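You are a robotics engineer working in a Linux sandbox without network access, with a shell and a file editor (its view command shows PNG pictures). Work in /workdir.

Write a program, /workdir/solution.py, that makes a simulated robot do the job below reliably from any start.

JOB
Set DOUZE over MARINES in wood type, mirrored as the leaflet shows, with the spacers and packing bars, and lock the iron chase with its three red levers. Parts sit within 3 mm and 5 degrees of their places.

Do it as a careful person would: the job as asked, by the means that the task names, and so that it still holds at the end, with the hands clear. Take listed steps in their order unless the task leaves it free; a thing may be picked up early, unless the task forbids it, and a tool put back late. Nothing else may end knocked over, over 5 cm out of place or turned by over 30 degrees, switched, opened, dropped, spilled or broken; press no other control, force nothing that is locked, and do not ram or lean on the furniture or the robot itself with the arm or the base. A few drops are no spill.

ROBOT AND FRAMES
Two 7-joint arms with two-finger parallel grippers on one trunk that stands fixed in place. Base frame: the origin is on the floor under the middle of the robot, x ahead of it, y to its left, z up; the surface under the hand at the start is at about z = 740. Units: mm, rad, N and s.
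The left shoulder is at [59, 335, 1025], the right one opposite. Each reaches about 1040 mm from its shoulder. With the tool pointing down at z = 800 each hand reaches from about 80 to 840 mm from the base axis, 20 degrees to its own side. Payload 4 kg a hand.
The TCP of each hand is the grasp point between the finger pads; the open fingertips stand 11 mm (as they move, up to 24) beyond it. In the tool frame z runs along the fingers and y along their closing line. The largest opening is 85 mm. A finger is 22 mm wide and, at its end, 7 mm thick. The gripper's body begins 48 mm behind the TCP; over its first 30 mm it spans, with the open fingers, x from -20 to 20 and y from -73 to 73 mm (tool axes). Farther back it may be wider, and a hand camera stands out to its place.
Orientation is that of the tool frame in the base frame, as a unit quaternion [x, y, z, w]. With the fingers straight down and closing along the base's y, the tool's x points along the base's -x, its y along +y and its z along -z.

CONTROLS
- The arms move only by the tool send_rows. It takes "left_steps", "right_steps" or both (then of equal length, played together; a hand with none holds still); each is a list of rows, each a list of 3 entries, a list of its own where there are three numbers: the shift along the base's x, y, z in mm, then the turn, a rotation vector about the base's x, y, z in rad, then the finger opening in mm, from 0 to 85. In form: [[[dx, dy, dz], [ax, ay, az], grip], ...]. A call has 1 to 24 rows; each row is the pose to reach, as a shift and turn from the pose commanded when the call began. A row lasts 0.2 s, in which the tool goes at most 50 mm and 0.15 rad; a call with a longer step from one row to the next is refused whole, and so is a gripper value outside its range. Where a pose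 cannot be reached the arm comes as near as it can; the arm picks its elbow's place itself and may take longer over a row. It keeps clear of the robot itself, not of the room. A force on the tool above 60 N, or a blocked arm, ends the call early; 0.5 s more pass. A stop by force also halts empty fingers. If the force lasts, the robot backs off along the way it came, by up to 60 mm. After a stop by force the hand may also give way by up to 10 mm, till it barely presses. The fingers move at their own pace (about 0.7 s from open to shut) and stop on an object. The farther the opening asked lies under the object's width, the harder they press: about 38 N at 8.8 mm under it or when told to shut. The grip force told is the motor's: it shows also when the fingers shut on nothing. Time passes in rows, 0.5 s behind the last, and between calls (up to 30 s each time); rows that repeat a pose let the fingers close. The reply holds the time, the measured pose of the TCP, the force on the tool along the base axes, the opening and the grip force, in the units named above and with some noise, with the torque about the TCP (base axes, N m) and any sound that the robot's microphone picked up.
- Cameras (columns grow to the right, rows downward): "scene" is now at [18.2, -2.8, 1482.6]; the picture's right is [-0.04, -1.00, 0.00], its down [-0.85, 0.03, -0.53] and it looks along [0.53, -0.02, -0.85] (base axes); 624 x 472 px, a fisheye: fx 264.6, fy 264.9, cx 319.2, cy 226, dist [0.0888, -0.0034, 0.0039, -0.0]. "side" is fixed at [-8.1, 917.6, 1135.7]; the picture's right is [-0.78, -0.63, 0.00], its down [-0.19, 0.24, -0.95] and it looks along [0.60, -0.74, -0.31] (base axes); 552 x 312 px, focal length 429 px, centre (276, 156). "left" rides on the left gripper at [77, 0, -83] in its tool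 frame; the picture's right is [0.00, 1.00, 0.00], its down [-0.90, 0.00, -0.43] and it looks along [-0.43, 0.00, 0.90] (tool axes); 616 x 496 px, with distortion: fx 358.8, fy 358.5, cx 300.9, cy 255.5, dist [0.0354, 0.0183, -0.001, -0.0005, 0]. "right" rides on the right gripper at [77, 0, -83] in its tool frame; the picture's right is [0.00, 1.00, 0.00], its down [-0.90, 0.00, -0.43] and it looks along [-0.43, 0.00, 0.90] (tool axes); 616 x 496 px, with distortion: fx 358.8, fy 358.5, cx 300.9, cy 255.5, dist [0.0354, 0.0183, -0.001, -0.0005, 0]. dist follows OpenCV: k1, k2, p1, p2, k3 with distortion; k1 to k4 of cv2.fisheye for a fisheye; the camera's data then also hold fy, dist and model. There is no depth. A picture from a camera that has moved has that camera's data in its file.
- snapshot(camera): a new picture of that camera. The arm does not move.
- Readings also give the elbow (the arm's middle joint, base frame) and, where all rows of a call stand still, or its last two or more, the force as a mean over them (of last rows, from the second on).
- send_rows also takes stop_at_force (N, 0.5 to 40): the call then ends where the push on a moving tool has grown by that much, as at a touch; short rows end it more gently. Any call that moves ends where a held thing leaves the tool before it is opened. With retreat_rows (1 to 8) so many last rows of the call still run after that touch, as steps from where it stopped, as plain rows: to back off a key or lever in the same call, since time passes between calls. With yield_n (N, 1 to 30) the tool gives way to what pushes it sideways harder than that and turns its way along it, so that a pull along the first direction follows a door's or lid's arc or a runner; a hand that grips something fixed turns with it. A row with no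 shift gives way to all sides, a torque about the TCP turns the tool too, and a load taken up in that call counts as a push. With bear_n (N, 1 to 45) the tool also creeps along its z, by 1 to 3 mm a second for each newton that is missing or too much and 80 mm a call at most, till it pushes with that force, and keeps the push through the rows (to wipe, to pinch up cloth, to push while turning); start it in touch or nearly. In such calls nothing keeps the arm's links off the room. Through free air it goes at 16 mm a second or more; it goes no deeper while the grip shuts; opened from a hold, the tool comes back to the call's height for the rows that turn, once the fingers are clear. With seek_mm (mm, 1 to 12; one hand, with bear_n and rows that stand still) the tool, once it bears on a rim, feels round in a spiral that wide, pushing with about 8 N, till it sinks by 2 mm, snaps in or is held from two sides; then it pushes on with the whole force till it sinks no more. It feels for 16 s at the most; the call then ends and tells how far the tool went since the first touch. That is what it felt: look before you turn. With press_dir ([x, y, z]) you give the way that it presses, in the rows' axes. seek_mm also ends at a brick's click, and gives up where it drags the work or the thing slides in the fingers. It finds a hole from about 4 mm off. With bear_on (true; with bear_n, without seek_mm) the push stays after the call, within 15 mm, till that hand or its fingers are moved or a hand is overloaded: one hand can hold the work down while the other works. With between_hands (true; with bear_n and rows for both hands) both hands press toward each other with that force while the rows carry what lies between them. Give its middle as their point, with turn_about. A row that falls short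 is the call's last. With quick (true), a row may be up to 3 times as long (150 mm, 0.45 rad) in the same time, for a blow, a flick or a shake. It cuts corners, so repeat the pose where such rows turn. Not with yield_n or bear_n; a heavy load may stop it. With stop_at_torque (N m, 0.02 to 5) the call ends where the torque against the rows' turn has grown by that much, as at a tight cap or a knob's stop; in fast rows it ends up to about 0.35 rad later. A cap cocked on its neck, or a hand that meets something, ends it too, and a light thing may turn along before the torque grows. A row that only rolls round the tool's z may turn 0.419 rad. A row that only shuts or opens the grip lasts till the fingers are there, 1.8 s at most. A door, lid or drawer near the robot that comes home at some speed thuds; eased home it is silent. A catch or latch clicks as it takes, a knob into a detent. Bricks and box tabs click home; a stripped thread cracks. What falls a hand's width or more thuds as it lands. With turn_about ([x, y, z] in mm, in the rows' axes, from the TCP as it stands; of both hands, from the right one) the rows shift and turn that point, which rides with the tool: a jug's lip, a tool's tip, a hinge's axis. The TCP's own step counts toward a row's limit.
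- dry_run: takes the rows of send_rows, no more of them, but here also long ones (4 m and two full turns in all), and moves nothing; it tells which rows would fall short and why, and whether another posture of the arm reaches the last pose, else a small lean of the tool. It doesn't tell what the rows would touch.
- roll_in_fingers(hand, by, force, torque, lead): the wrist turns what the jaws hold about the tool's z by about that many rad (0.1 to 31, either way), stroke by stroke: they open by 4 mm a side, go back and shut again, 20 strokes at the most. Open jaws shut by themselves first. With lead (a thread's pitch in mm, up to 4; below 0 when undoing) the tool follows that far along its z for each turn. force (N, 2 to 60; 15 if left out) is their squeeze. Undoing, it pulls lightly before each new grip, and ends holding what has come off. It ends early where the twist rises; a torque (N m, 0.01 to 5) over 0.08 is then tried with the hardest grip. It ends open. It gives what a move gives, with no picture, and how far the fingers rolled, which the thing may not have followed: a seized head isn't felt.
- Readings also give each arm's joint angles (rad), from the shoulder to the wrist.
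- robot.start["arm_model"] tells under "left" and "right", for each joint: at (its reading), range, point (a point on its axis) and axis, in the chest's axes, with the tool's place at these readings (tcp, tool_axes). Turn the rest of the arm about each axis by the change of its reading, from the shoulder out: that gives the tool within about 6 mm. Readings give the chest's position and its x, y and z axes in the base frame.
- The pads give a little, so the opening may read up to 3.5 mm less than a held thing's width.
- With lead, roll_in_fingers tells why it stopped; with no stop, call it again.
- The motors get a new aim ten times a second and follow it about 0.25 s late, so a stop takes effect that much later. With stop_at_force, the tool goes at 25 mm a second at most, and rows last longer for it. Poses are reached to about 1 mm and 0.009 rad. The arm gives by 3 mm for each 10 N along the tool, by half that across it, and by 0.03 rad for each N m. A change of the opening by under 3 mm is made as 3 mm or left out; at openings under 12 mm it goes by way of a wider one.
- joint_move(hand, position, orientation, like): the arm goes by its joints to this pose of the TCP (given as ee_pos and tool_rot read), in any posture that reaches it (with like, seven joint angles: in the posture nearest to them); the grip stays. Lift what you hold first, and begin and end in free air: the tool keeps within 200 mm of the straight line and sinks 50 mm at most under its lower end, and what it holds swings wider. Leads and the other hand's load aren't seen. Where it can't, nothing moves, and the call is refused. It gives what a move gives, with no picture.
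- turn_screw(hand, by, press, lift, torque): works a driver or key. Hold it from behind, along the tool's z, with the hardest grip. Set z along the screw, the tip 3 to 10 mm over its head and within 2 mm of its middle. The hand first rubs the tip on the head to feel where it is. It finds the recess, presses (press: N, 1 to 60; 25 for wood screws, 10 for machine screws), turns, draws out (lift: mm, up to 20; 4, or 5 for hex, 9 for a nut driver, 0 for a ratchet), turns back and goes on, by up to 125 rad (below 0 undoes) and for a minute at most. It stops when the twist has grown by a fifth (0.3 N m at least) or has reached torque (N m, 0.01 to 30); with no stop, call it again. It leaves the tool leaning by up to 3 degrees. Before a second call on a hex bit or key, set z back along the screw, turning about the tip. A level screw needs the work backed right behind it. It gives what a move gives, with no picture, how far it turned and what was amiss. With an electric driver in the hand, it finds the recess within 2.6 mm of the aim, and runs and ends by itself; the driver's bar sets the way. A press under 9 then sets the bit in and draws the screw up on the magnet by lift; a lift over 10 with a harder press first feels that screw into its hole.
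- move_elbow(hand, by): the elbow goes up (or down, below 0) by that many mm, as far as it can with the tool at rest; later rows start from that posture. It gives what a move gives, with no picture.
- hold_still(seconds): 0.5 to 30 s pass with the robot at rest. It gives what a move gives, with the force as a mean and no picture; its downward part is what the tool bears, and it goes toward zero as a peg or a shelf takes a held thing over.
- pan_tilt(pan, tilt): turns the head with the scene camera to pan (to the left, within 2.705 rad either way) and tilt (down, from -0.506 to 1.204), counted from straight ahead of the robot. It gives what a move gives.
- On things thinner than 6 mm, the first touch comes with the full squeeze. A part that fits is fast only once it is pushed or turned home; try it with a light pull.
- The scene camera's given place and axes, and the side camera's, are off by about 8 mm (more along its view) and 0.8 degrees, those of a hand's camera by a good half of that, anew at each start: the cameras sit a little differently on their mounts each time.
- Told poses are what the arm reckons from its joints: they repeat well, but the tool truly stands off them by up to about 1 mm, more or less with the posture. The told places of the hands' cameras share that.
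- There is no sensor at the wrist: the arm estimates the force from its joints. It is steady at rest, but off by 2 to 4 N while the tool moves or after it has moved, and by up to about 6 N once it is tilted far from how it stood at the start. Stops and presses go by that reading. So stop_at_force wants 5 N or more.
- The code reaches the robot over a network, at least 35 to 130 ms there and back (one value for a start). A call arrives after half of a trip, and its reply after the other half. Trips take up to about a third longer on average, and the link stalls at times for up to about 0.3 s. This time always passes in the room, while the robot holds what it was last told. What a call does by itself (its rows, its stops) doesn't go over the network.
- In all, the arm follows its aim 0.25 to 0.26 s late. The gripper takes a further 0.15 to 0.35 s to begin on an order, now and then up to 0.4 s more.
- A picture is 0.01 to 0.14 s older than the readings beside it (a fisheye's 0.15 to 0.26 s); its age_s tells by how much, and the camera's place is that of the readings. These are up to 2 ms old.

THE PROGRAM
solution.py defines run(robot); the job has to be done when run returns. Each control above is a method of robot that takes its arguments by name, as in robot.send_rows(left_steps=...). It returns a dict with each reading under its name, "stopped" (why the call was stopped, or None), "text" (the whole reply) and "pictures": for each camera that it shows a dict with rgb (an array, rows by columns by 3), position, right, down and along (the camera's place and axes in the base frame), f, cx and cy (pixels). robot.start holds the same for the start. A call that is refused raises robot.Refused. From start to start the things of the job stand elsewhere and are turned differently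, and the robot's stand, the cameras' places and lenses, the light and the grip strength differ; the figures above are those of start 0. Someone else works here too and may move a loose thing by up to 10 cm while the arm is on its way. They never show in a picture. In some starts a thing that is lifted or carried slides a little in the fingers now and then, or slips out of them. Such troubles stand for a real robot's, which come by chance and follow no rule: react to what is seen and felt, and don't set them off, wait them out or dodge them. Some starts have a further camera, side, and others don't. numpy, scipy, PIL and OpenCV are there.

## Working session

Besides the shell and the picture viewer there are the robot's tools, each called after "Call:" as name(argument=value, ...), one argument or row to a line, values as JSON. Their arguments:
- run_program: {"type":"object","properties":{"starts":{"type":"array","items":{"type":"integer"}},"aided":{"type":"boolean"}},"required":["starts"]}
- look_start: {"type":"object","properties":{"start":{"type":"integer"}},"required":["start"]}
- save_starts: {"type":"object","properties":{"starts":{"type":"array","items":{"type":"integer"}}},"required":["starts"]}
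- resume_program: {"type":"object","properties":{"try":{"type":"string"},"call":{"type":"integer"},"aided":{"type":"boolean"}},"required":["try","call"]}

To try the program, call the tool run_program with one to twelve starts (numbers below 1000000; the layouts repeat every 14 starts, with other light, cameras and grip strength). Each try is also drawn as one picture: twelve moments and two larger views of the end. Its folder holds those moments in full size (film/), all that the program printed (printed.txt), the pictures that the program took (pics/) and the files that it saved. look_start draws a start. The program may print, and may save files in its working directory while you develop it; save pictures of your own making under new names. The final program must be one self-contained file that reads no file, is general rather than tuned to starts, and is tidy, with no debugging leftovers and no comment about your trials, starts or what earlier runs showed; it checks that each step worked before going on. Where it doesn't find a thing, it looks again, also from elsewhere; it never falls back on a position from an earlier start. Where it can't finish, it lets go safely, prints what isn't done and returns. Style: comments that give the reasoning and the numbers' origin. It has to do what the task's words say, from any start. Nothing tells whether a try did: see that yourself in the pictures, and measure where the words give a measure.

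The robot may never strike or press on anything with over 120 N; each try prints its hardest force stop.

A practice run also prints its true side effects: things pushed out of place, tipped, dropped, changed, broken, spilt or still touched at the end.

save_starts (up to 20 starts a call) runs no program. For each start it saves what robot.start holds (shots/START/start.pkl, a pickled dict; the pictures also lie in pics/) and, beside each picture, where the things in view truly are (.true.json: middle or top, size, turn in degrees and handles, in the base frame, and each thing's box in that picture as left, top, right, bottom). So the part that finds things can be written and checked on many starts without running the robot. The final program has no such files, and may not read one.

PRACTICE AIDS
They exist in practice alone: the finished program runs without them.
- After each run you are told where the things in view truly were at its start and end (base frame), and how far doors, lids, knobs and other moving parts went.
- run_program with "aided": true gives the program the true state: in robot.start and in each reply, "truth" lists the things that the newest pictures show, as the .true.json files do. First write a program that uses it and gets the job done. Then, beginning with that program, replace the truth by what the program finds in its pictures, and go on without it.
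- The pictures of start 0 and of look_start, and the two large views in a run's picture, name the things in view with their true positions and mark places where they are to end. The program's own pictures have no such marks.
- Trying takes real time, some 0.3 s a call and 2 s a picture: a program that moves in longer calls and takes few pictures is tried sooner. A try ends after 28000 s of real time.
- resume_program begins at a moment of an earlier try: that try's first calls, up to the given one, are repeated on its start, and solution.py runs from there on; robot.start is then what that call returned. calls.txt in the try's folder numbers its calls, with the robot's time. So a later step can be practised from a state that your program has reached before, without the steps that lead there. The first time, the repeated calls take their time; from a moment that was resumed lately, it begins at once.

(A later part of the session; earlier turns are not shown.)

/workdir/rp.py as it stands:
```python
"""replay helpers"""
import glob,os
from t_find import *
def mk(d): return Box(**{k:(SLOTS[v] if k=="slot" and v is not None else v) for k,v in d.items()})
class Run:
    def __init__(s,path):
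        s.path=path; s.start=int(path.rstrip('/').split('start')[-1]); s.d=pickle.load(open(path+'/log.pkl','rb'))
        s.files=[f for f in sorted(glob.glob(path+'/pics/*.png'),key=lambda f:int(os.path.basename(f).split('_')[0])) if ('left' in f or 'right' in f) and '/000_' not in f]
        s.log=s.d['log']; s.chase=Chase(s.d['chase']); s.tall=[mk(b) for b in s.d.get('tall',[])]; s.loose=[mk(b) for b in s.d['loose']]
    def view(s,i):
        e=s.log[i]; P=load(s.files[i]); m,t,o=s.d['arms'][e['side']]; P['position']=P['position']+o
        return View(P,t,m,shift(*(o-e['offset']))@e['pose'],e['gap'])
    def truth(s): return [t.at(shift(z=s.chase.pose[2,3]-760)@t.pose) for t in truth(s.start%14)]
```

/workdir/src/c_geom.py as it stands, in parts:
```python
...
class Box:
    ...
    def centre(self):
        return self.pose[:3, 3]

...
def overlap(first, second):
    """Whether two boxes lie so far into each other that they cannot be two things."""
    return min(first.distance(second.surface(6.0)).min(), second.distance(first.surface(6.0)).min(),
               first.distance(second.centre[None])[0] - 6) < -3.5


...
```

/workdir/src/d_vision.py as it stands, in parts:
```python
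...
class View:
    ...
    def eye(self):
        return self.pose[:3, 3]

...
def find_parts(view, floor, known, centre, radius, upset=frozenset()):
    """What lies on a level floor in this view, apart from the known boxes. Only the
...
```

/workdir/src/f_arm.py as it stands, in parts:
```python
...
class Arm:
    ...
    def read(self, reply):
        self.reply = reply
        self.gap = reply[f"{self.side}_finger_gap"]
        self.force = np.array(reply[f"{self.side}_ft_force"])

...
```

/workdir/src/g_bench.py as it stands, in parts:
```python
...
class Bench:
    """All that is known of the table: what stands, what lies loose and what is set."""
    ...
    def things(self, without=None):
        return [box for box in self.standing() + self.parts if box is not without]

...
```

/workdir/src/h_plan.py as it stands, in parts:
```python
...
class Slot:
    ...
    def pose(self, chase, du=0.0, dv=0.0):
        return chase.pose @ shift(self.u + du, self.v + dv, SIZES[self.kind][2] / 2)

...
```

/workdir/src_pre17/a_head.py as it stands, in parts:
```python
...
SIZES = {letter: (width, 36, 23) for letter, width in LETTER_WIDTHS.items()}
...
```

```bash
cd /workdir && export OMP_NUM_THREADS=1 && cat > t_tmp.py <<'E'
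from rp import *
G=find_parts.__globals__
_rl=G['read_letter']; seen=[]
def rl(view,x,y,floor,others=()):
    p,s=_rl(view,x,y,floor,others)
    if 0.55<s<=0.9 and not any(overlap(p,o) for o in others if o.kind in SIZES): seen.append((p,s))
    return p,s
G['read_letter']=rl
for p in sorted(glob.glob(sys.argv[1])):
    r=Run(p); L=open(p+'/notes.txt').read().splitlines()
    n=int([x for x in L if x.startswith('==')][0].split('#')[1].split()[0])
    out=[]
    for i in range(16,min(n+14,len(r.log))):
        v=r.view(i); e=r.log[i]; B=Bench(r.chase,r.tall,[mk(b) for b in e['parts']]); B.upset=e['upset']
        c=v.eye+v.pose[:3,2]*(B.table_z-v.eye[2])/v.pose[2,2]
        known=B.things(); seen.clear()
        F,S=find_parts(v,B.table_z,known,c,280)
        allp=[mk(b) for b in r.log[n]['parts']]+[mk(b) for b in e['parts']]+F
        for q,s in seen:
            real=[a.kind for a in allp if a.kind in SIZES and overlap(a,q)]
            if not real: out.append((i,q.kind,round(s,2),tuple(q.centre[:2].round())))
    print(p,n,out,flush=True)
E
(timeout 560 python t_tmp.py 'runs/014_start?' > /tmp/o1.txt 2>&1 & timeout 560 python t_tmp.py 'runs/018_start*' > /tmp/o2.txt 2>&1; wait); cat /tmp/o1.txt /tmp/o2.txt | sed 's/np.float64//g'
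```

```text
Traceback (most recent call last):
  File "/workdir/t_tmp.py", line 14, in <module>
    v=r.view(i); e=r.log[i]; B=Bench(r.chase,r.tall,[mk(b) for b in e['parts']]); B.upset=e['upset']
                                                                    ~^^^^^^^^^
KeyError: 'parts'
runs/018_start24 27 [(18, 'P', 0.63, ((501.0), (-126.0))), (18, 'P', 0.61, ((590.0), (-194.0))), (18, 'I', 0.6, ((597.0), (-213.0))), (19, 'M', 0.65, ((220.0), (-339.0))), (19, 'R', 0.64, ((226.0), (-358.0))), (19, 'I', 0.62, ((233.0), (-379.0))), (19, 'Z', 0.59, ((228.0), (-355.0))), (19, 'M', 0.65, ((221.0), (-336.0))), (19, 'I', 0.63, ((233.0), (-372.0))), (19, 'I', 0.65, ((232.0), (-349.0))), (19, 'E', 0.65, ((228.0), (-314.0))), (19, 'M', 0.66, ((220.0), (-315.0))), (19, 'I', 0.65, ((232.0), (-360.0))), (19, 'M', 0.68, ((220.0), (-291.0))), (19, 'I', 0.56, ((221.0), (-361.0))), (19, 'I', 0.65, ((232.0), (-335.0))), (19, 'P', 0.61, ((219.0), (-286.0))), (19, 'E', 0.64, ((226.0), (-296.0))), (19, 'I', 0.64, ((232.0), (-308.0))), (19, 'I', 0.63, ((232.0), (-391.0))), (19, 'R', 0.65, ((226.0), (-293.0))), (19, 'M', 0.59, ((223.0), (-390.0))), (19, 'I', 0.64, ((230.0), (-348.0))), (19, 'M', 0.7, ((220.0), (-288.0))), (19, 'E', 0.69, ((227.0), (-290.0))), (19, 'I', 0.65, ((231.0), (-324.0))), (19, 'I', 0.65, ((232.0), (-349.0))), (22, 'P', 0.83, ((593.0), (241.0))), (22, 'P', 0.83, ((593.0), (241.0))), (27, 'P', 0.57, ((858.0), (714.0))), (38, 'E', 0.7, ((225.0), (-71.0))), (38, 'I', 0.78, ((228.0), (-52.0))), (38, 'I', 0.78, ((228.0), (-40.0))), (38, 'E', 0.81, ((224.0), (-57.0))), (38, 'P', 0.56, ((231.0), (-80.0))), (38, 'I', 0.8, ((228.0), (-35.0))), (38, 'R', 0.78, ((222.0), (-53.0))), (38, 'I', 0.78, ((228.0), (-51.0))), (38, 'M', 0.78, ((217.0), (-30.0))), (38, 'D', 0.79, ((221.0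), (-55.0))), (38, 'M', 0.78, ((217.0), (-32.0))), (38, 'E', 0.81, ((224.0), (-56.0))), (38, 'M', 0.79, ((217.0), (-56.0))), (38, 'I', 0.77, ((228.0), (-41.0))), (38, 'R', 0.77, ((221.0), (-38.0)))]
runs/018_start25 24 [(16, 'E', 0.62, ((218.0), (-491.0))), (16, 'P', 0.64, ((220.0), (-490.0))), (18, 'P', 0.61, ((194.0), (-326.0))), (18, 'P', 0.63, ((192.0), (-335.0))), (19, 'R', 0.71, ((213.0), (-212.0))), (19, 'P', 0.62, ((217.0), (-321.0))), (19, 'P', 0.69, ((216.0), (-220.0))), (19, 'M', 0.76, ((206.0), (-208.0))), (19, 'P', 0.66, ((219.0), (-318.0))), (19, 'P', 0.68, ((218.0), (-336.0))), (19, 'P', 0.68, ((219.0), (-233.0))), (19, 'P', 0.65, ((219.0), (-257.0))), (19, 'P', 0.66, ((219.0), (-363.0))), (19, 'M', 0.57, ((213.0), (-323.0))), (19, 'P', 0.66, ((219.0), (-259.0))), (19, 'P', 0.66, ((222.0), (-367.0))), (19, 'R', 0.73, ((213.0), (-211.0))), (19, 'E', 0.68, ((220.0), (-220.0))), (19, 'R', 0.61, ((215.0), (-336.0))), (19, 'P', 0.69, ((217.0), (-306.0))), (19, 'P', 0.67, ((219.0), (-281.0))), (19, 'P', 0.65, ((219.0), (-278.0))), (19, 'P', 0.65, ((221.0), (-348.0))), (19, 'P', 0.66, ((220.0), (-335.0))), (19, 'P', 0.65, ((221.0), (-360.0))), (19, 'M', 0.58, ((212.0), (-301.0))), (19, 'I', 0.67, ((228.0), (-305.0))), (19, 'P', 0.7, ((218.0), (-223.0))), (19, 'P', 0.63, ((220.0), (-247.0))), (19, 'P', 0.68, ((224.0), (-381.0))), (19, 'P', 0.68, ((218.0), (-382.0))), (19, 'P', 0.66, ((219.0), (-259.0))), (19, 'I', 0.65, ((228.0), (-317.0))), (19, 'I', 0.68, ((228.0), (-362.0))), (19, 'A', 0.66, ((213.0), (-205.0))), (19, 'I', 0.65, ((228.0), (-319.0))), (19, 'P', 0.65, ((220.0), (-276.0))), (19, 'P', 0.66, ((219.0), (-277.0))), (19, 'P', 0.68, ((217.0), (-383.0))), (19, 'I', 0.61, ((329.0), (-217.0))), (19, 'E', 0.68, ((225.0), (-370.0))), (19, 'E', 0.72, ((218.0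), (-211.0))), (19, 'E', 0.72, ((217.0), (-209.0))), (19, 'P', 0.64, ((222.0), (-355.0))), (19, 'P', 0.67, ((219.0), (-290.0))), (19, 'P', 0.57, ((226.0), (-390.0))), (19, 'P', 0.66, ((221.0), (-363.0))), (20, 'P', 0.61, ((226.0), (268.0))), (20, 'I', 0.67, ((232.0), (220.0))), (20, 'M', 0.63, ((222.0), (264.0))), (20, 'P', 0.59, ((219.0), (-252.0))), (20, 'M', 0.63, ((221.0), (-148.0))), (20, 'M', 0.61, ((221.0), (249.0))), (20, 'P', 0.59, ((220.0), (-253.0))), (20, 'E', 0.64, ((228.0), (208.0))), (20, 'P', 0.65, ((227.0), (-172.0))), (20, 'M', 0.66, ((221.0), (-163.0))), (20, 'M', 0.66, ((221.0), (284.0))), (20, 'I', 0.67, ((232.0), (223.0))), (20, 'I', 0.58, ((231.0), (246.0))), (20, 'P', 0.66, ((226.0), (-172.0))), (20, 'O', 0.61, ((223.0), (-174.0))), (20, 'P', 0.56, ((223.0), (-154.0))), (20, 'M', 0.66, ((221.0), (-148.0))), (20, 'I', 0.65, ((232.0), (231.0))), (20, 'E', 0.65, ((228.0), (-163.0))), (20, 'A', 0.62, ((221.0), (-244.0))), (20, 'I', 0.68, ((232.0), (-153.0))), (20, 'Z', 0.63, ((227.0), (217.0))), (20, 'I', 0.66, ((232.0), (278.0))), (20, 'P', 0.61, ((226.0), (-174.0))), (20, 'I', 0.65, ((231.0), (265.0))), (20, 'P', 0.59, ((219.0), (-242.0))), (20, 'I', 0.68, ((232.0), (210.0))), (20, 'M', 0.66, ((221.0), (287.0))), (20, 'I', 0.66, ((233.0), (217.0))), (20, 'Z', 0.71, ((227.0), (-248.0))), (20, 'A', 0.62, ((224.0), (207.0))), (20, 'E', 0.67, ((225.0), (-247.0))), (20, 'M', 0.67, ((222.0), (-131.0))), (20, 'I', 0.7, ((231.0), (-127.0))), (20, 'P', 0.67, ((225.0), (197.0))), (20, 'E', 0.65, ((228.0), (-162.0))), (20, 'I', 0.7, ((231.0), (196.0))), (20, 'I', 0.65, ((233.0), (219.0))), (20, 'I', 0.67, ((232.0), (282.0))), (20, 'I', 0.67, ((232.0), (-152.0))), (20, 'E', 0.61, ((369.0), (136.0))), (20, 'A', 0.61, ((225.0), (206.0))), (20, 'E', 0.66, ((229.0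), (-166.0))), (20, 'I', 0.6, ((233.0), (-180.0))), (20, 'A', 0.66, ((226.0), (-129.0))), (20, 'I', 0.65, ((232.0), (262.0))), (20, 'I', 0.67, ((233.0), (198.0))), (20, 'I', 0.7, ((231.0), (-127.0))), (20, 'I', 0.66, ((232.0), (230.0))), (20, 'I', 0.67, ((232.0), (-152.0))), (22, 'I', 0.66, ((447.0), (408.0))), (36, 'Z', 0.58, ((228.0), (-75.0))), (36, 'I', 0.63, ((232.0), (-71.0))), (36, 'Z', 0.61, ((228.0), (-75.0))), (36, 'I', 0.59, ((234.0), (-70.0))), (36, 'E', 0.64, ((228.0), (-74.0))), (36, 'E', 0.56, ((231.0), (-85.0))), (36, 'Z', 0.61, ((227.0), (-73.0))), (36, 'E', 0.61, ((230.0), (-73.0))), (36, 'I', 0.55, ((233.0), (153.0))), (36, 'S', 0.57, ((228.0), (-94.0))), (36, 'R', 0.55, ((227.0), (124.0))), (36, 'A', 0.55, ((225.0), (-84.0))), (36, 'I', 0.61, ((233.0), (-76.0))), (36, 'I', 0.59, ((232.0), (-90.0))), (36, 'E', 0.6, ((229.0), (-68.0))), (36, 'I', 0.57, ((232.0), (146.0))), (36, 'Z', 0.56, ((230.0), (-77.0))), (36, 'R', 0.58, ((227.0), (124.0))), (36, 'R', 0.58, ((227.0), (124.0))), (36, 'E', 0.57, ((189.0), (-74.0))), (37, 'R', 0.56, ((228.0), (93.0))), (37, 'R', 0.57, ((227.0), (-87.0))), (37, 'P', 0.6, ((227.0), (91.0))), (37, 'M', 0.59, ((223.0), (83.0))), (37, 'I', 0.55, ((234.0), (-103.0))), (37, 'R', 0.59, ((226.0), (93.0))), (37, 'I', 0.58, ((232.0), (-91.0))), (37, 'Z', 0.55, ((228.0), (-141.0))), (37, 'I', 0.58, ((233.0), (101.0))), (37, 'I', 0.63, ((231.0), (89.0))), (37, 'I', 0.56, ((233.0), (-121.0))), (37, 'I', 0.55, ((234.0), (-107.0))), (37, 'I', 0.58, ((233.0), (96.0))), (37, 'I', 0.55, ((233.0), (-130.0))), (37, 'I', 0.62, ((232.0), (-86.0))), (37, 'I', 0.58, ((232.0), (-91.0))), (37, 'E', 0.55, ((229.0), (-138.0))), (37, 'Z', 0.55, ((227.0), (-138.0))), (37, 'I', 0.61, ((233.0), (93.0))), (37, 'E', 0.62, ((229.0), (-86.0))), (37, 'I',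 0.55, ((233.0), (-111.0))), (37, 'P', 0.58, ((188.0), (94.0))), (37, 'I', 0.59, ((231.0), (96.0)))]
runs/018_start26 28 [(17, 'P', 0.69, ((501.0), (-348.0))), (21, 'P', 0.61, ((176.0), (-106.0))), (21, 'I', 0.79, ((178.0), (-84.0))), (21, 'I', 0.77, ((177.0), (-54.0))), (21, 'E', 0.77, ((174.0), (-69.0))), (21, 'R', 0.75, ((172.0), (-36.0))), (21, 'R', 0.78, ((172.0), (-99.0))), (21, 'P', 0.58, ((175.0), (-26.0))), (22, 'P', 0.81, ((544.0), (244.0))), (22, 'P', 0.82, ((544.0), (244.0))), (23, 'I', 0.73, ((630.0), (182.0))), (26, 'M', 0.69, ((779.0), (729.0))), (26, 'M', 0.72, ((782.0), (731.0))), (26, 'M', 0.65, ((770.0), (728.0))), (26, 'M', 0.66, ((748.0), (730.0))), (26, 'R', 0.68, ((749.0), (730.0))), (26, 'M', 0.67, ((793.0), (725.0))), (26, 'R', 0.71, ((777.0), (729.0))), (26, 'M', 0.66, ((738.0), (730.0))), (26, 'M', 0.67, ((792.0), (729.0))), (26, 'R', 0.67, ((780.0), (723.0))), (26, 'R', 0.71, ((777.0), (730.0))), (26, 'P', 0.67, ((776.0), (720.0))), (26, 'I', 0.68, ((754.0), (726.0))), (26, 'I', 0.68, ((740.0), (725.0))), (27, 'P', 0.66, ((601.0), (723.0))), (27, 'R', 0.66, ((583.0), (730.0))), (27, 'P', 0.66, ((602.0), (723.0))), (27, 'M', 0.61, ((552.0), (730.0))), (27, 'P', 0.62, ((561.0), (721.0))), (27, 'R', 0.68, ((596.0), (730.0))), (27, 'M', 0.65, ((553.0), (728.0))), (27, 'R', 0.71, ((595.0), (731.0))), (27, 'M', 0.66, ((548.0), (732.0))), (27, 'E', 0.63, ((576.0), (728.0))), (27, 'P', 0.68, ((601.0), (724.0))), (27, 'N', 0.62, ((541.0), (730.0))), (27, 'I', 0.62, ((599.0), (722.0))), (27, 'M', 0.61, ((614.0), (727.0))), (27, 'P', 0.63, ((562.0), (722.0))), (27, 'M', 0.63, ((550.0), (727.0))), (27, 'P', 0.59, ((177.0), (568.0))), (27, 'R', 0.68, ((613.0), (731.0))), (27, 'E', 0.65, ((547.0), (729.0))), (27, 'P', 0.55, ((620.0), (718.0))), (27, 'P', 0.66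, ((528.0), (719.0)))]
runs/018_start27 24 [(16, 'E', 0.61, ((740.0), (-378.0))), (20, 'E', 0.57, ((230.0), (133.0))), (20, 'P', 0.6, ((227.0), (90.0))), (20, 'P', 0.58, ((227.0), (135.0))), (20, 'I', 0.56, ((234.0), (120.0))), (20, 'R', 0.59, ((226.0), (97.0))), (20, 'E', 0.57, ((229.0), (140.0))), (20, 'P', 0.59, ((226.0), (89.0))), (20, 'I', 0.58, ((233.0), (138.0))), (20, 'E', 0.62, ((229.0), (91.0))), (20, 'I', 0.59, ((233.0), (96.0))), (20, 'I', 0.58, ((233.0), (132.0))), (20, 'E', 0.62, ((229.0), (93.0)))]
runs/018_start28 25 [(20, 'P', 0.65, ((402.0), (141.0))), (20, 'P', 0.66, ((406.0), (149.0))), (22, 'E', 0.61, ((483.0), (342.0))), (22, 'E', 0.7, ((872.0), (416.0))), (23, 'I', 0.61, ((837.0), (389.0))), (23, 'I', 0.63, ((837.0), (389.0)))]
runs/018_start29 29 [(18, 'P', 0.74, ((266.0), (-438.0))), (18, 'R', 0.69, ((258.0), (-441.0))), (18, 'R', 0.72, ((264.0), (-439.0))), (18, 'E', 0.56, ((266.0), (-479.0))), (18, 'P', 0.71, ((266.0), (-439.0))), (18, 'D', 0.71, ((262.0), (-436.0))), (18, 'R', 0.69, ((264.0), (-441.0))), (18, 'E', 0.63, ((255.0), (-443.0))), (18, 'P', 0.67, ((267.0), (-443.0))), (19, 'P', 0.67, ((239.0), (-10.0))), (19, 'R', 0.68, ((235.0), (5.0))), (19, 'P', 0.58, ((238.0), (-31.0))), (19, 'P', 0.57, ((254.0), (32.0))), (19, 'P', 0.61, ((236.0), (-30.0))), (19, 'P', 0.6, ((233.0), (7.0))), (19, 'R', 0.69, ((237.0), (6.0))), (19, 'I', 0.64, ((239.0), (-25.0))), (19, 'I', 0.67, ((240.0), (-26.0))), (19, 'P', 0.63, ((238.0), (31.0))), (19, 'P', 0.68, ((240.0), (6.0))), (19, 'P', 0.6, ((253.0), (39.0))), (19, 'P', 0.56, ((237.0), (-31.0))), (19, 'P', 0.69, ((241.0), (26.0))), (19, 'E', 0.63, ((248.0), (18.0))), (19, 'P', 0.59, ((192.0), (-448.0))), (19, 'E', 0.61, ((251.0), (38.0))), (19, 'P', 0.66, ((243.0), (27.0))), (19, 'P', 0.56, ((273.0), (-65.0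))), (19, 'I', 0.58, ((190.0), (-451.0))), (19, 'E', 0.6, ((248.0), (8.0))), (19, 'M', 0.64, ((180.0), (-451.0))), (19, 'P', 0.58, ((246.0), (3.0))), (19, 'P', 0.55, ((249.0), (-14.0))), (25, 'R', 0.7, ((231.0), (235.0))), (25, 'P', 0.59, ((242.0), (335.0))), (25, 'R', 0.62, ((233.0), (245.0))), (25, 'P', 0.67, ((232.0), (270.0))), (25, 'E', 0.72, ((233.0), (235.0))), (25, 'P', 0.64, ((230.0), (239.0))), (25, 'P', 0.62, ((230.0), (273.0))), (25, 'P', 0.68, ((231.0), (230.0))), (25, 'M', 0.64, ((231.0), (240.0))), (25, 'P', 0.62, ((238.0), (245.0))), (25, 'P', 0.63, ((240.0), (310.0))), (25, 'P', 0.61, ((231.0), (281.0))), (25, 'P', 0.62, ((240.0), (334.0))), (25, 'P', 0.66, ((236.0), (231.0))), (25, 'P', 0.62, ((229.0), (319.0))), (25, 'P', 0.6, ((241.0), (308.0))), (26, 'P', 0.62, ((532.0), (816.0))), (26, 'S', 0.55, ((558.0), (805.0))), (26, 'U', 0.55, ((548.0), (806.0))), (26, 'P', 0.58, ((588.0), (816.0))), (26, 'P', 0.66, ((545.0), (818.0))), (26, 'P', 0.64, ((557.0), (817.0))), (26, 'R', 0.64, ((609.0), (820.0))), (26, 'P', 0.69, ((621.0), (819.0))), (26, 'P', 0.63, ((559.0), (816.0))), (29, 'I', 0.6, ((279.0), (405.0))), (29, 'I', 0.64, ((280.0), (401.0))), (29, 'P', 0.55, ((270.0), (416.0))), (29, 'P', 0.56, ((270.0), (415.0))), (29, 'I', 0.64, ((278.0), (403.0))), (29, 'I', 0.7, ((278.0), (400.0))), (40, 'I', 0.69, ((646.0), (318.0)))]
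runs/018_start30 29 [(17, 'P', 0.66, ((496.0), (-228.0))), (22, 'M', 0.64, ((207.0), (35.0))), (22, 'P', 0.59, ((203.0), (-417.0))), (22, 'P', 0.6, ((202.0), (-423.0))), (22, 'M', 0.64, ((207.0), (32.0))), (22, 'M', 0.63, ((207.0), (45.0))), (22, 'I', 0.65, ((218.0), (-6.0))), (22, 'M', 0.61, ((206.0), (1.0))), (22, 'P', 0.6, ((202.0), (-419.0))), (22, 'I', 0.64, ((219.0), (43.0))), (22, 'P', 0.57, ((201.0), (-425.0))), (22, 'I', 0.65, ((219.0), (39.0))), (22, 'I', 0.71, ((218.0), (-13.0))), (22, 'P', 0.6, ((202.0), (-419.0))), (22, 'I', 0.65, ((219.0), (13.0))), (22, 'M', 0.62, ((207.0), (52.0))), (22, 'P', 0.65, ((227.0), (-370.0))), (22, 'I', 0.65, ((218.0), (-7.0))), (22, 'P', 0.57, ((218.0), (-16.0))), (22, 'I', 0.65, ((218.0), (48.0))), (22, 'I', 0.65, ((219.0), (-6.0))), (22, 'P', 0.57, ((202.0), (-426.0))), (22, 'A', 0.56, ((166.0), (18.0))), (23, 'M', 0.77, ((202.0), (-338.0))), (23, 'E', 0.7, ((211.0), (-330.0))), (23, 'P', 0.58, ((202.0), (-412.0))), (23, 'P', 0.65, ((210.0), (-345.0))), (23, 'I', 0.73, ((214.0), (-45.0))), (23, 'P', 0.56, ((199.0), (-409.0))), (23, 'E', 0.7, ((211.0), (-29.0))), (23, 'P', 0.57, ((201.0), (-404.0))), (23, 'E', 0.72, ((211.0), (-45.0))), (23, 'E', 0.7, ((210.0), (-24.0))), (23, 'E', 0.73, ((210.0), (-336.0))), (23, 'P', 0.56, ((202.0), (-413.0))), (23, 'E', 0.71, ((210.0), (-63.0))), (23, 'R', 0.71, ((208.0), (3.0))), (23, 'R', 0.71, ((207.0), (-35.0))), (23, 'E', 0.75, ((210.0), (-47.0))), (23, 'R', 0.72, ((208.0), (5.0))), (23, 'P', 0.58, ((202.0), (-411.0))), (23, 'P', 0.63, ((210.0), (-11.0))), (23, 'P', 0.65, ((209.0), (-34.0))), (23, 'P', 0.57, ((202.0), (-412.0))), (23, 'P', 0.71, ((209.0), (-334.0))), (23, 'P', 0.65, ((209.0), (-12.0))), (23, 'E', 0.7, ((210.0), (-28.0))), (23, 'E', 0.76, ((209.0), (-51.0))), (23, 'E',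 0.7, ((209.0), (-64.0))), (23, 'P', 0.61, ((204.0), (-43.0))), (23, 'Z', 0.7, ((209.0), (-62.0))), (23, 'R', 0.71, ((208.0), (3.0))), (23, 'I', 0.73, ((214.0), (-45.0))), (23, 'P', 0.65, ((210.0), (0.0))), (23, 'P', 0.56, ((218.0), (-77.0))), (23, 'P', 0.66, ((211.0), (-340.0))), (23, 'E', 0.69, ((210.0), (-12.0))), (23, 'E', 0.58, ((210.0), (-71.0))), (23, 'E', 0.69, ((211.0), (-38.0))), (23, 'E', 0.73, ((210.0), (5.0))), (23, 'E', 0.73, ((210.0), (-332.0))), (24, 'P', 0.62, ((205.0), (-409.0))), (24, 'P', 0.62, ((205.0), (-408.0))), (24, 'P', 0.63, ((201.0), (-418.0))), (24, 'I', 0.6, ((211.0), (-419.0))), (24, 'P', 0.65, ((203.0), (-418.0))), (24, 'P', 0.62, ((205.0), (-409.0))), (24, 'E', 0.56, ((210.0), (-413.0))), (27, 'I', 0.78, ((621.0), (694.0))), (27, 'I', 0.73, ((664.0), (693.0))), (27, 'I', 0.78, ((618.0), (694.0))), (27, 'U', 0.78, ((639.0), (701.0))), (27, 'I', 0.72, ((665.0), (695.0))), (27, 'I', 0.78, ((600.0), (693.0))), (27, 'I', 0.78, ((596.0), (694.0))), (27, 'P', 0.63, ((581.0), (695.0))), (27, 'E', 0.76, ((673.0), (698.0))), (27, 'I', 0.76, ((648.0), (693.0))), (27, 'I', 0.76, ((631.0), (694.0))), (27, 'E', 0.74, ((615.0), (698.0))), (27, 'E', 0.7, ((664.0), (698.0))), (27, 'E', 0.74, ((615.0), (698.0))), (27, 'E', 0.69, ((669.0), (697.0)))]
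runs/018_start31 29 [(17, 'P', 0.62, ((388.0), (-224.0))), (21, 'P', 0.84, ((544.0), (243.0))), (21, 'P', 0.84, ((544.0), (243.0))), (22, 'I', 0.67, ((689.0), (176.0))), (25, 'M', 0.73, ((350.0), (731.0))), (25, 'M', 0.79, ((350.0), (735.0))), (25, 'R', 0.73, ((347.0), (734.0))), (25, 'E', 0.72, ((344.0), (735.0))), (25, 'R', 0.8, ((351.0), (733.0))), (25, 'I', 0.79, ((351.0), (728.0))), (25, 'R', 0.77, ((354.0), (728.0))), (25, 'M', 0.8, ((357.0), (732.0))), (25, 'R', 0.81, ((353.0), (732.0))), (25, 'P', 0.68, ((339.0), (741.0))), (25, 'P', 0.76, ((357.0), (723.0))), (25, 'P', 0.57, ((275.0), (762.0))), (25, 'P', 0.56, ((358.0), (732.0)))]
runs/018_start32 24 [(19, 'I', 0.63, ((393.0), (83.0))), (23, 'I', 0.76, ((371.0), (718.0))), (23, 'I', 0.73, ((370.0), (717.0))), (23, 'Z', 0.67, ((359.0), (723.0))), (23, 'R', 0.78, ((368.0), (723.0))), (23, 'E', 0.77, ((371.0), (721.0))), (23, 'P', 0.69, ((358.0), (728.0))), (23, 'P', 0.65, ((372.0), (724.0))), (23, 'P', 0.69, ((361.0), (728.0))), (23, 'E', 0.76, ((373.0), (721.0))), (23, 'M', 0.76, ((366.0), (723.0))), (23, 'N', 0.71, ((364.0), (719.0))), (23, 'P', 0.75, ((377.0), (710.0))), (23, 'P', 0.61, ((385.0), (727.0))), (23, 'P', 0.58, ((351.0), (715.0))), (23, 'P', 0.75, ((378.0), (711.0))), (23, 'E', 0.7, ((373.0), (710.0))), (23, 'P', 0.64, ((382.0), (725.0))), (23, 'P', 0.73, ((378.0), (709.0))), (23, 'M', 0.61, ((346.0), (716.0))), (23, 'P', 0.73, ((378.0), (709.0))), (23, 'P', 0.61, ((360.0), (708.0))), (24, 'M', 0.62, ((584.0), (730.0))), (24, 'M', 0.7, ((523.0), (732.0))), (24, 'M', 0.65, ((571.0), (730.0))), (24, 'M', 0.67, ((546.0), (732.0))), (24, 'M', 0.65, ((564.0), (731.0))), (24, 'P', 0.58, ((588.0), (718.0))), (24, 'R', 0.73, ((528.0), (732.0))), (24, 'M', 0.66, ((583.0), (732.0))), (24, 'P', 0.7, ((522.0),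 (722.0))), (24, 'I', 0.67, ((588.0), (726.0))), (24, 'M', 0.67, ((558.0), (732.0))), (24, 'M', 0.63, ((560.0), (729.0))), (24, 'M', 0.75, ((524.0), (734.0))), (24, 'E', 0.66, ((526.0), (721.0))), (24, 'M', 0.65, ((561.0), (730.0))), (24, 'I', 0.68, ((586.0), (726.0))), (24, 'E', 0.64, ((524.0), (722.0))), (24, 'R', 0.58, ((584.0), (721.0))), (24, 'E', 0.66, ((569.0), (729.0))), (24, 'E', 0.63, ((539.0), (721.0))), (24, 'E', 0.67, ((550.0), (730.0))), (24, 'E', 0.71, ((530.0), (731.0))), (24, 'I', 0.69, ((520.0), (722.0))), (24, 'P', 0.56, ((584.0), (732.0)))]
runs/018_start33 28 [(27, 'Z', 0.57, ((450.0), (713.0))), (27, 'E', 0.63, ((453.0), (697.0))), (27, 'P', 0.57, ((409.0), (699.0))), (27, 'P', 0.84, ((467.0), (705.0))), (34, 'I', 0.64, ((178.0), (-241.0))), (34, 'E', 0.66, ((173.0), (-228.0)))]
```

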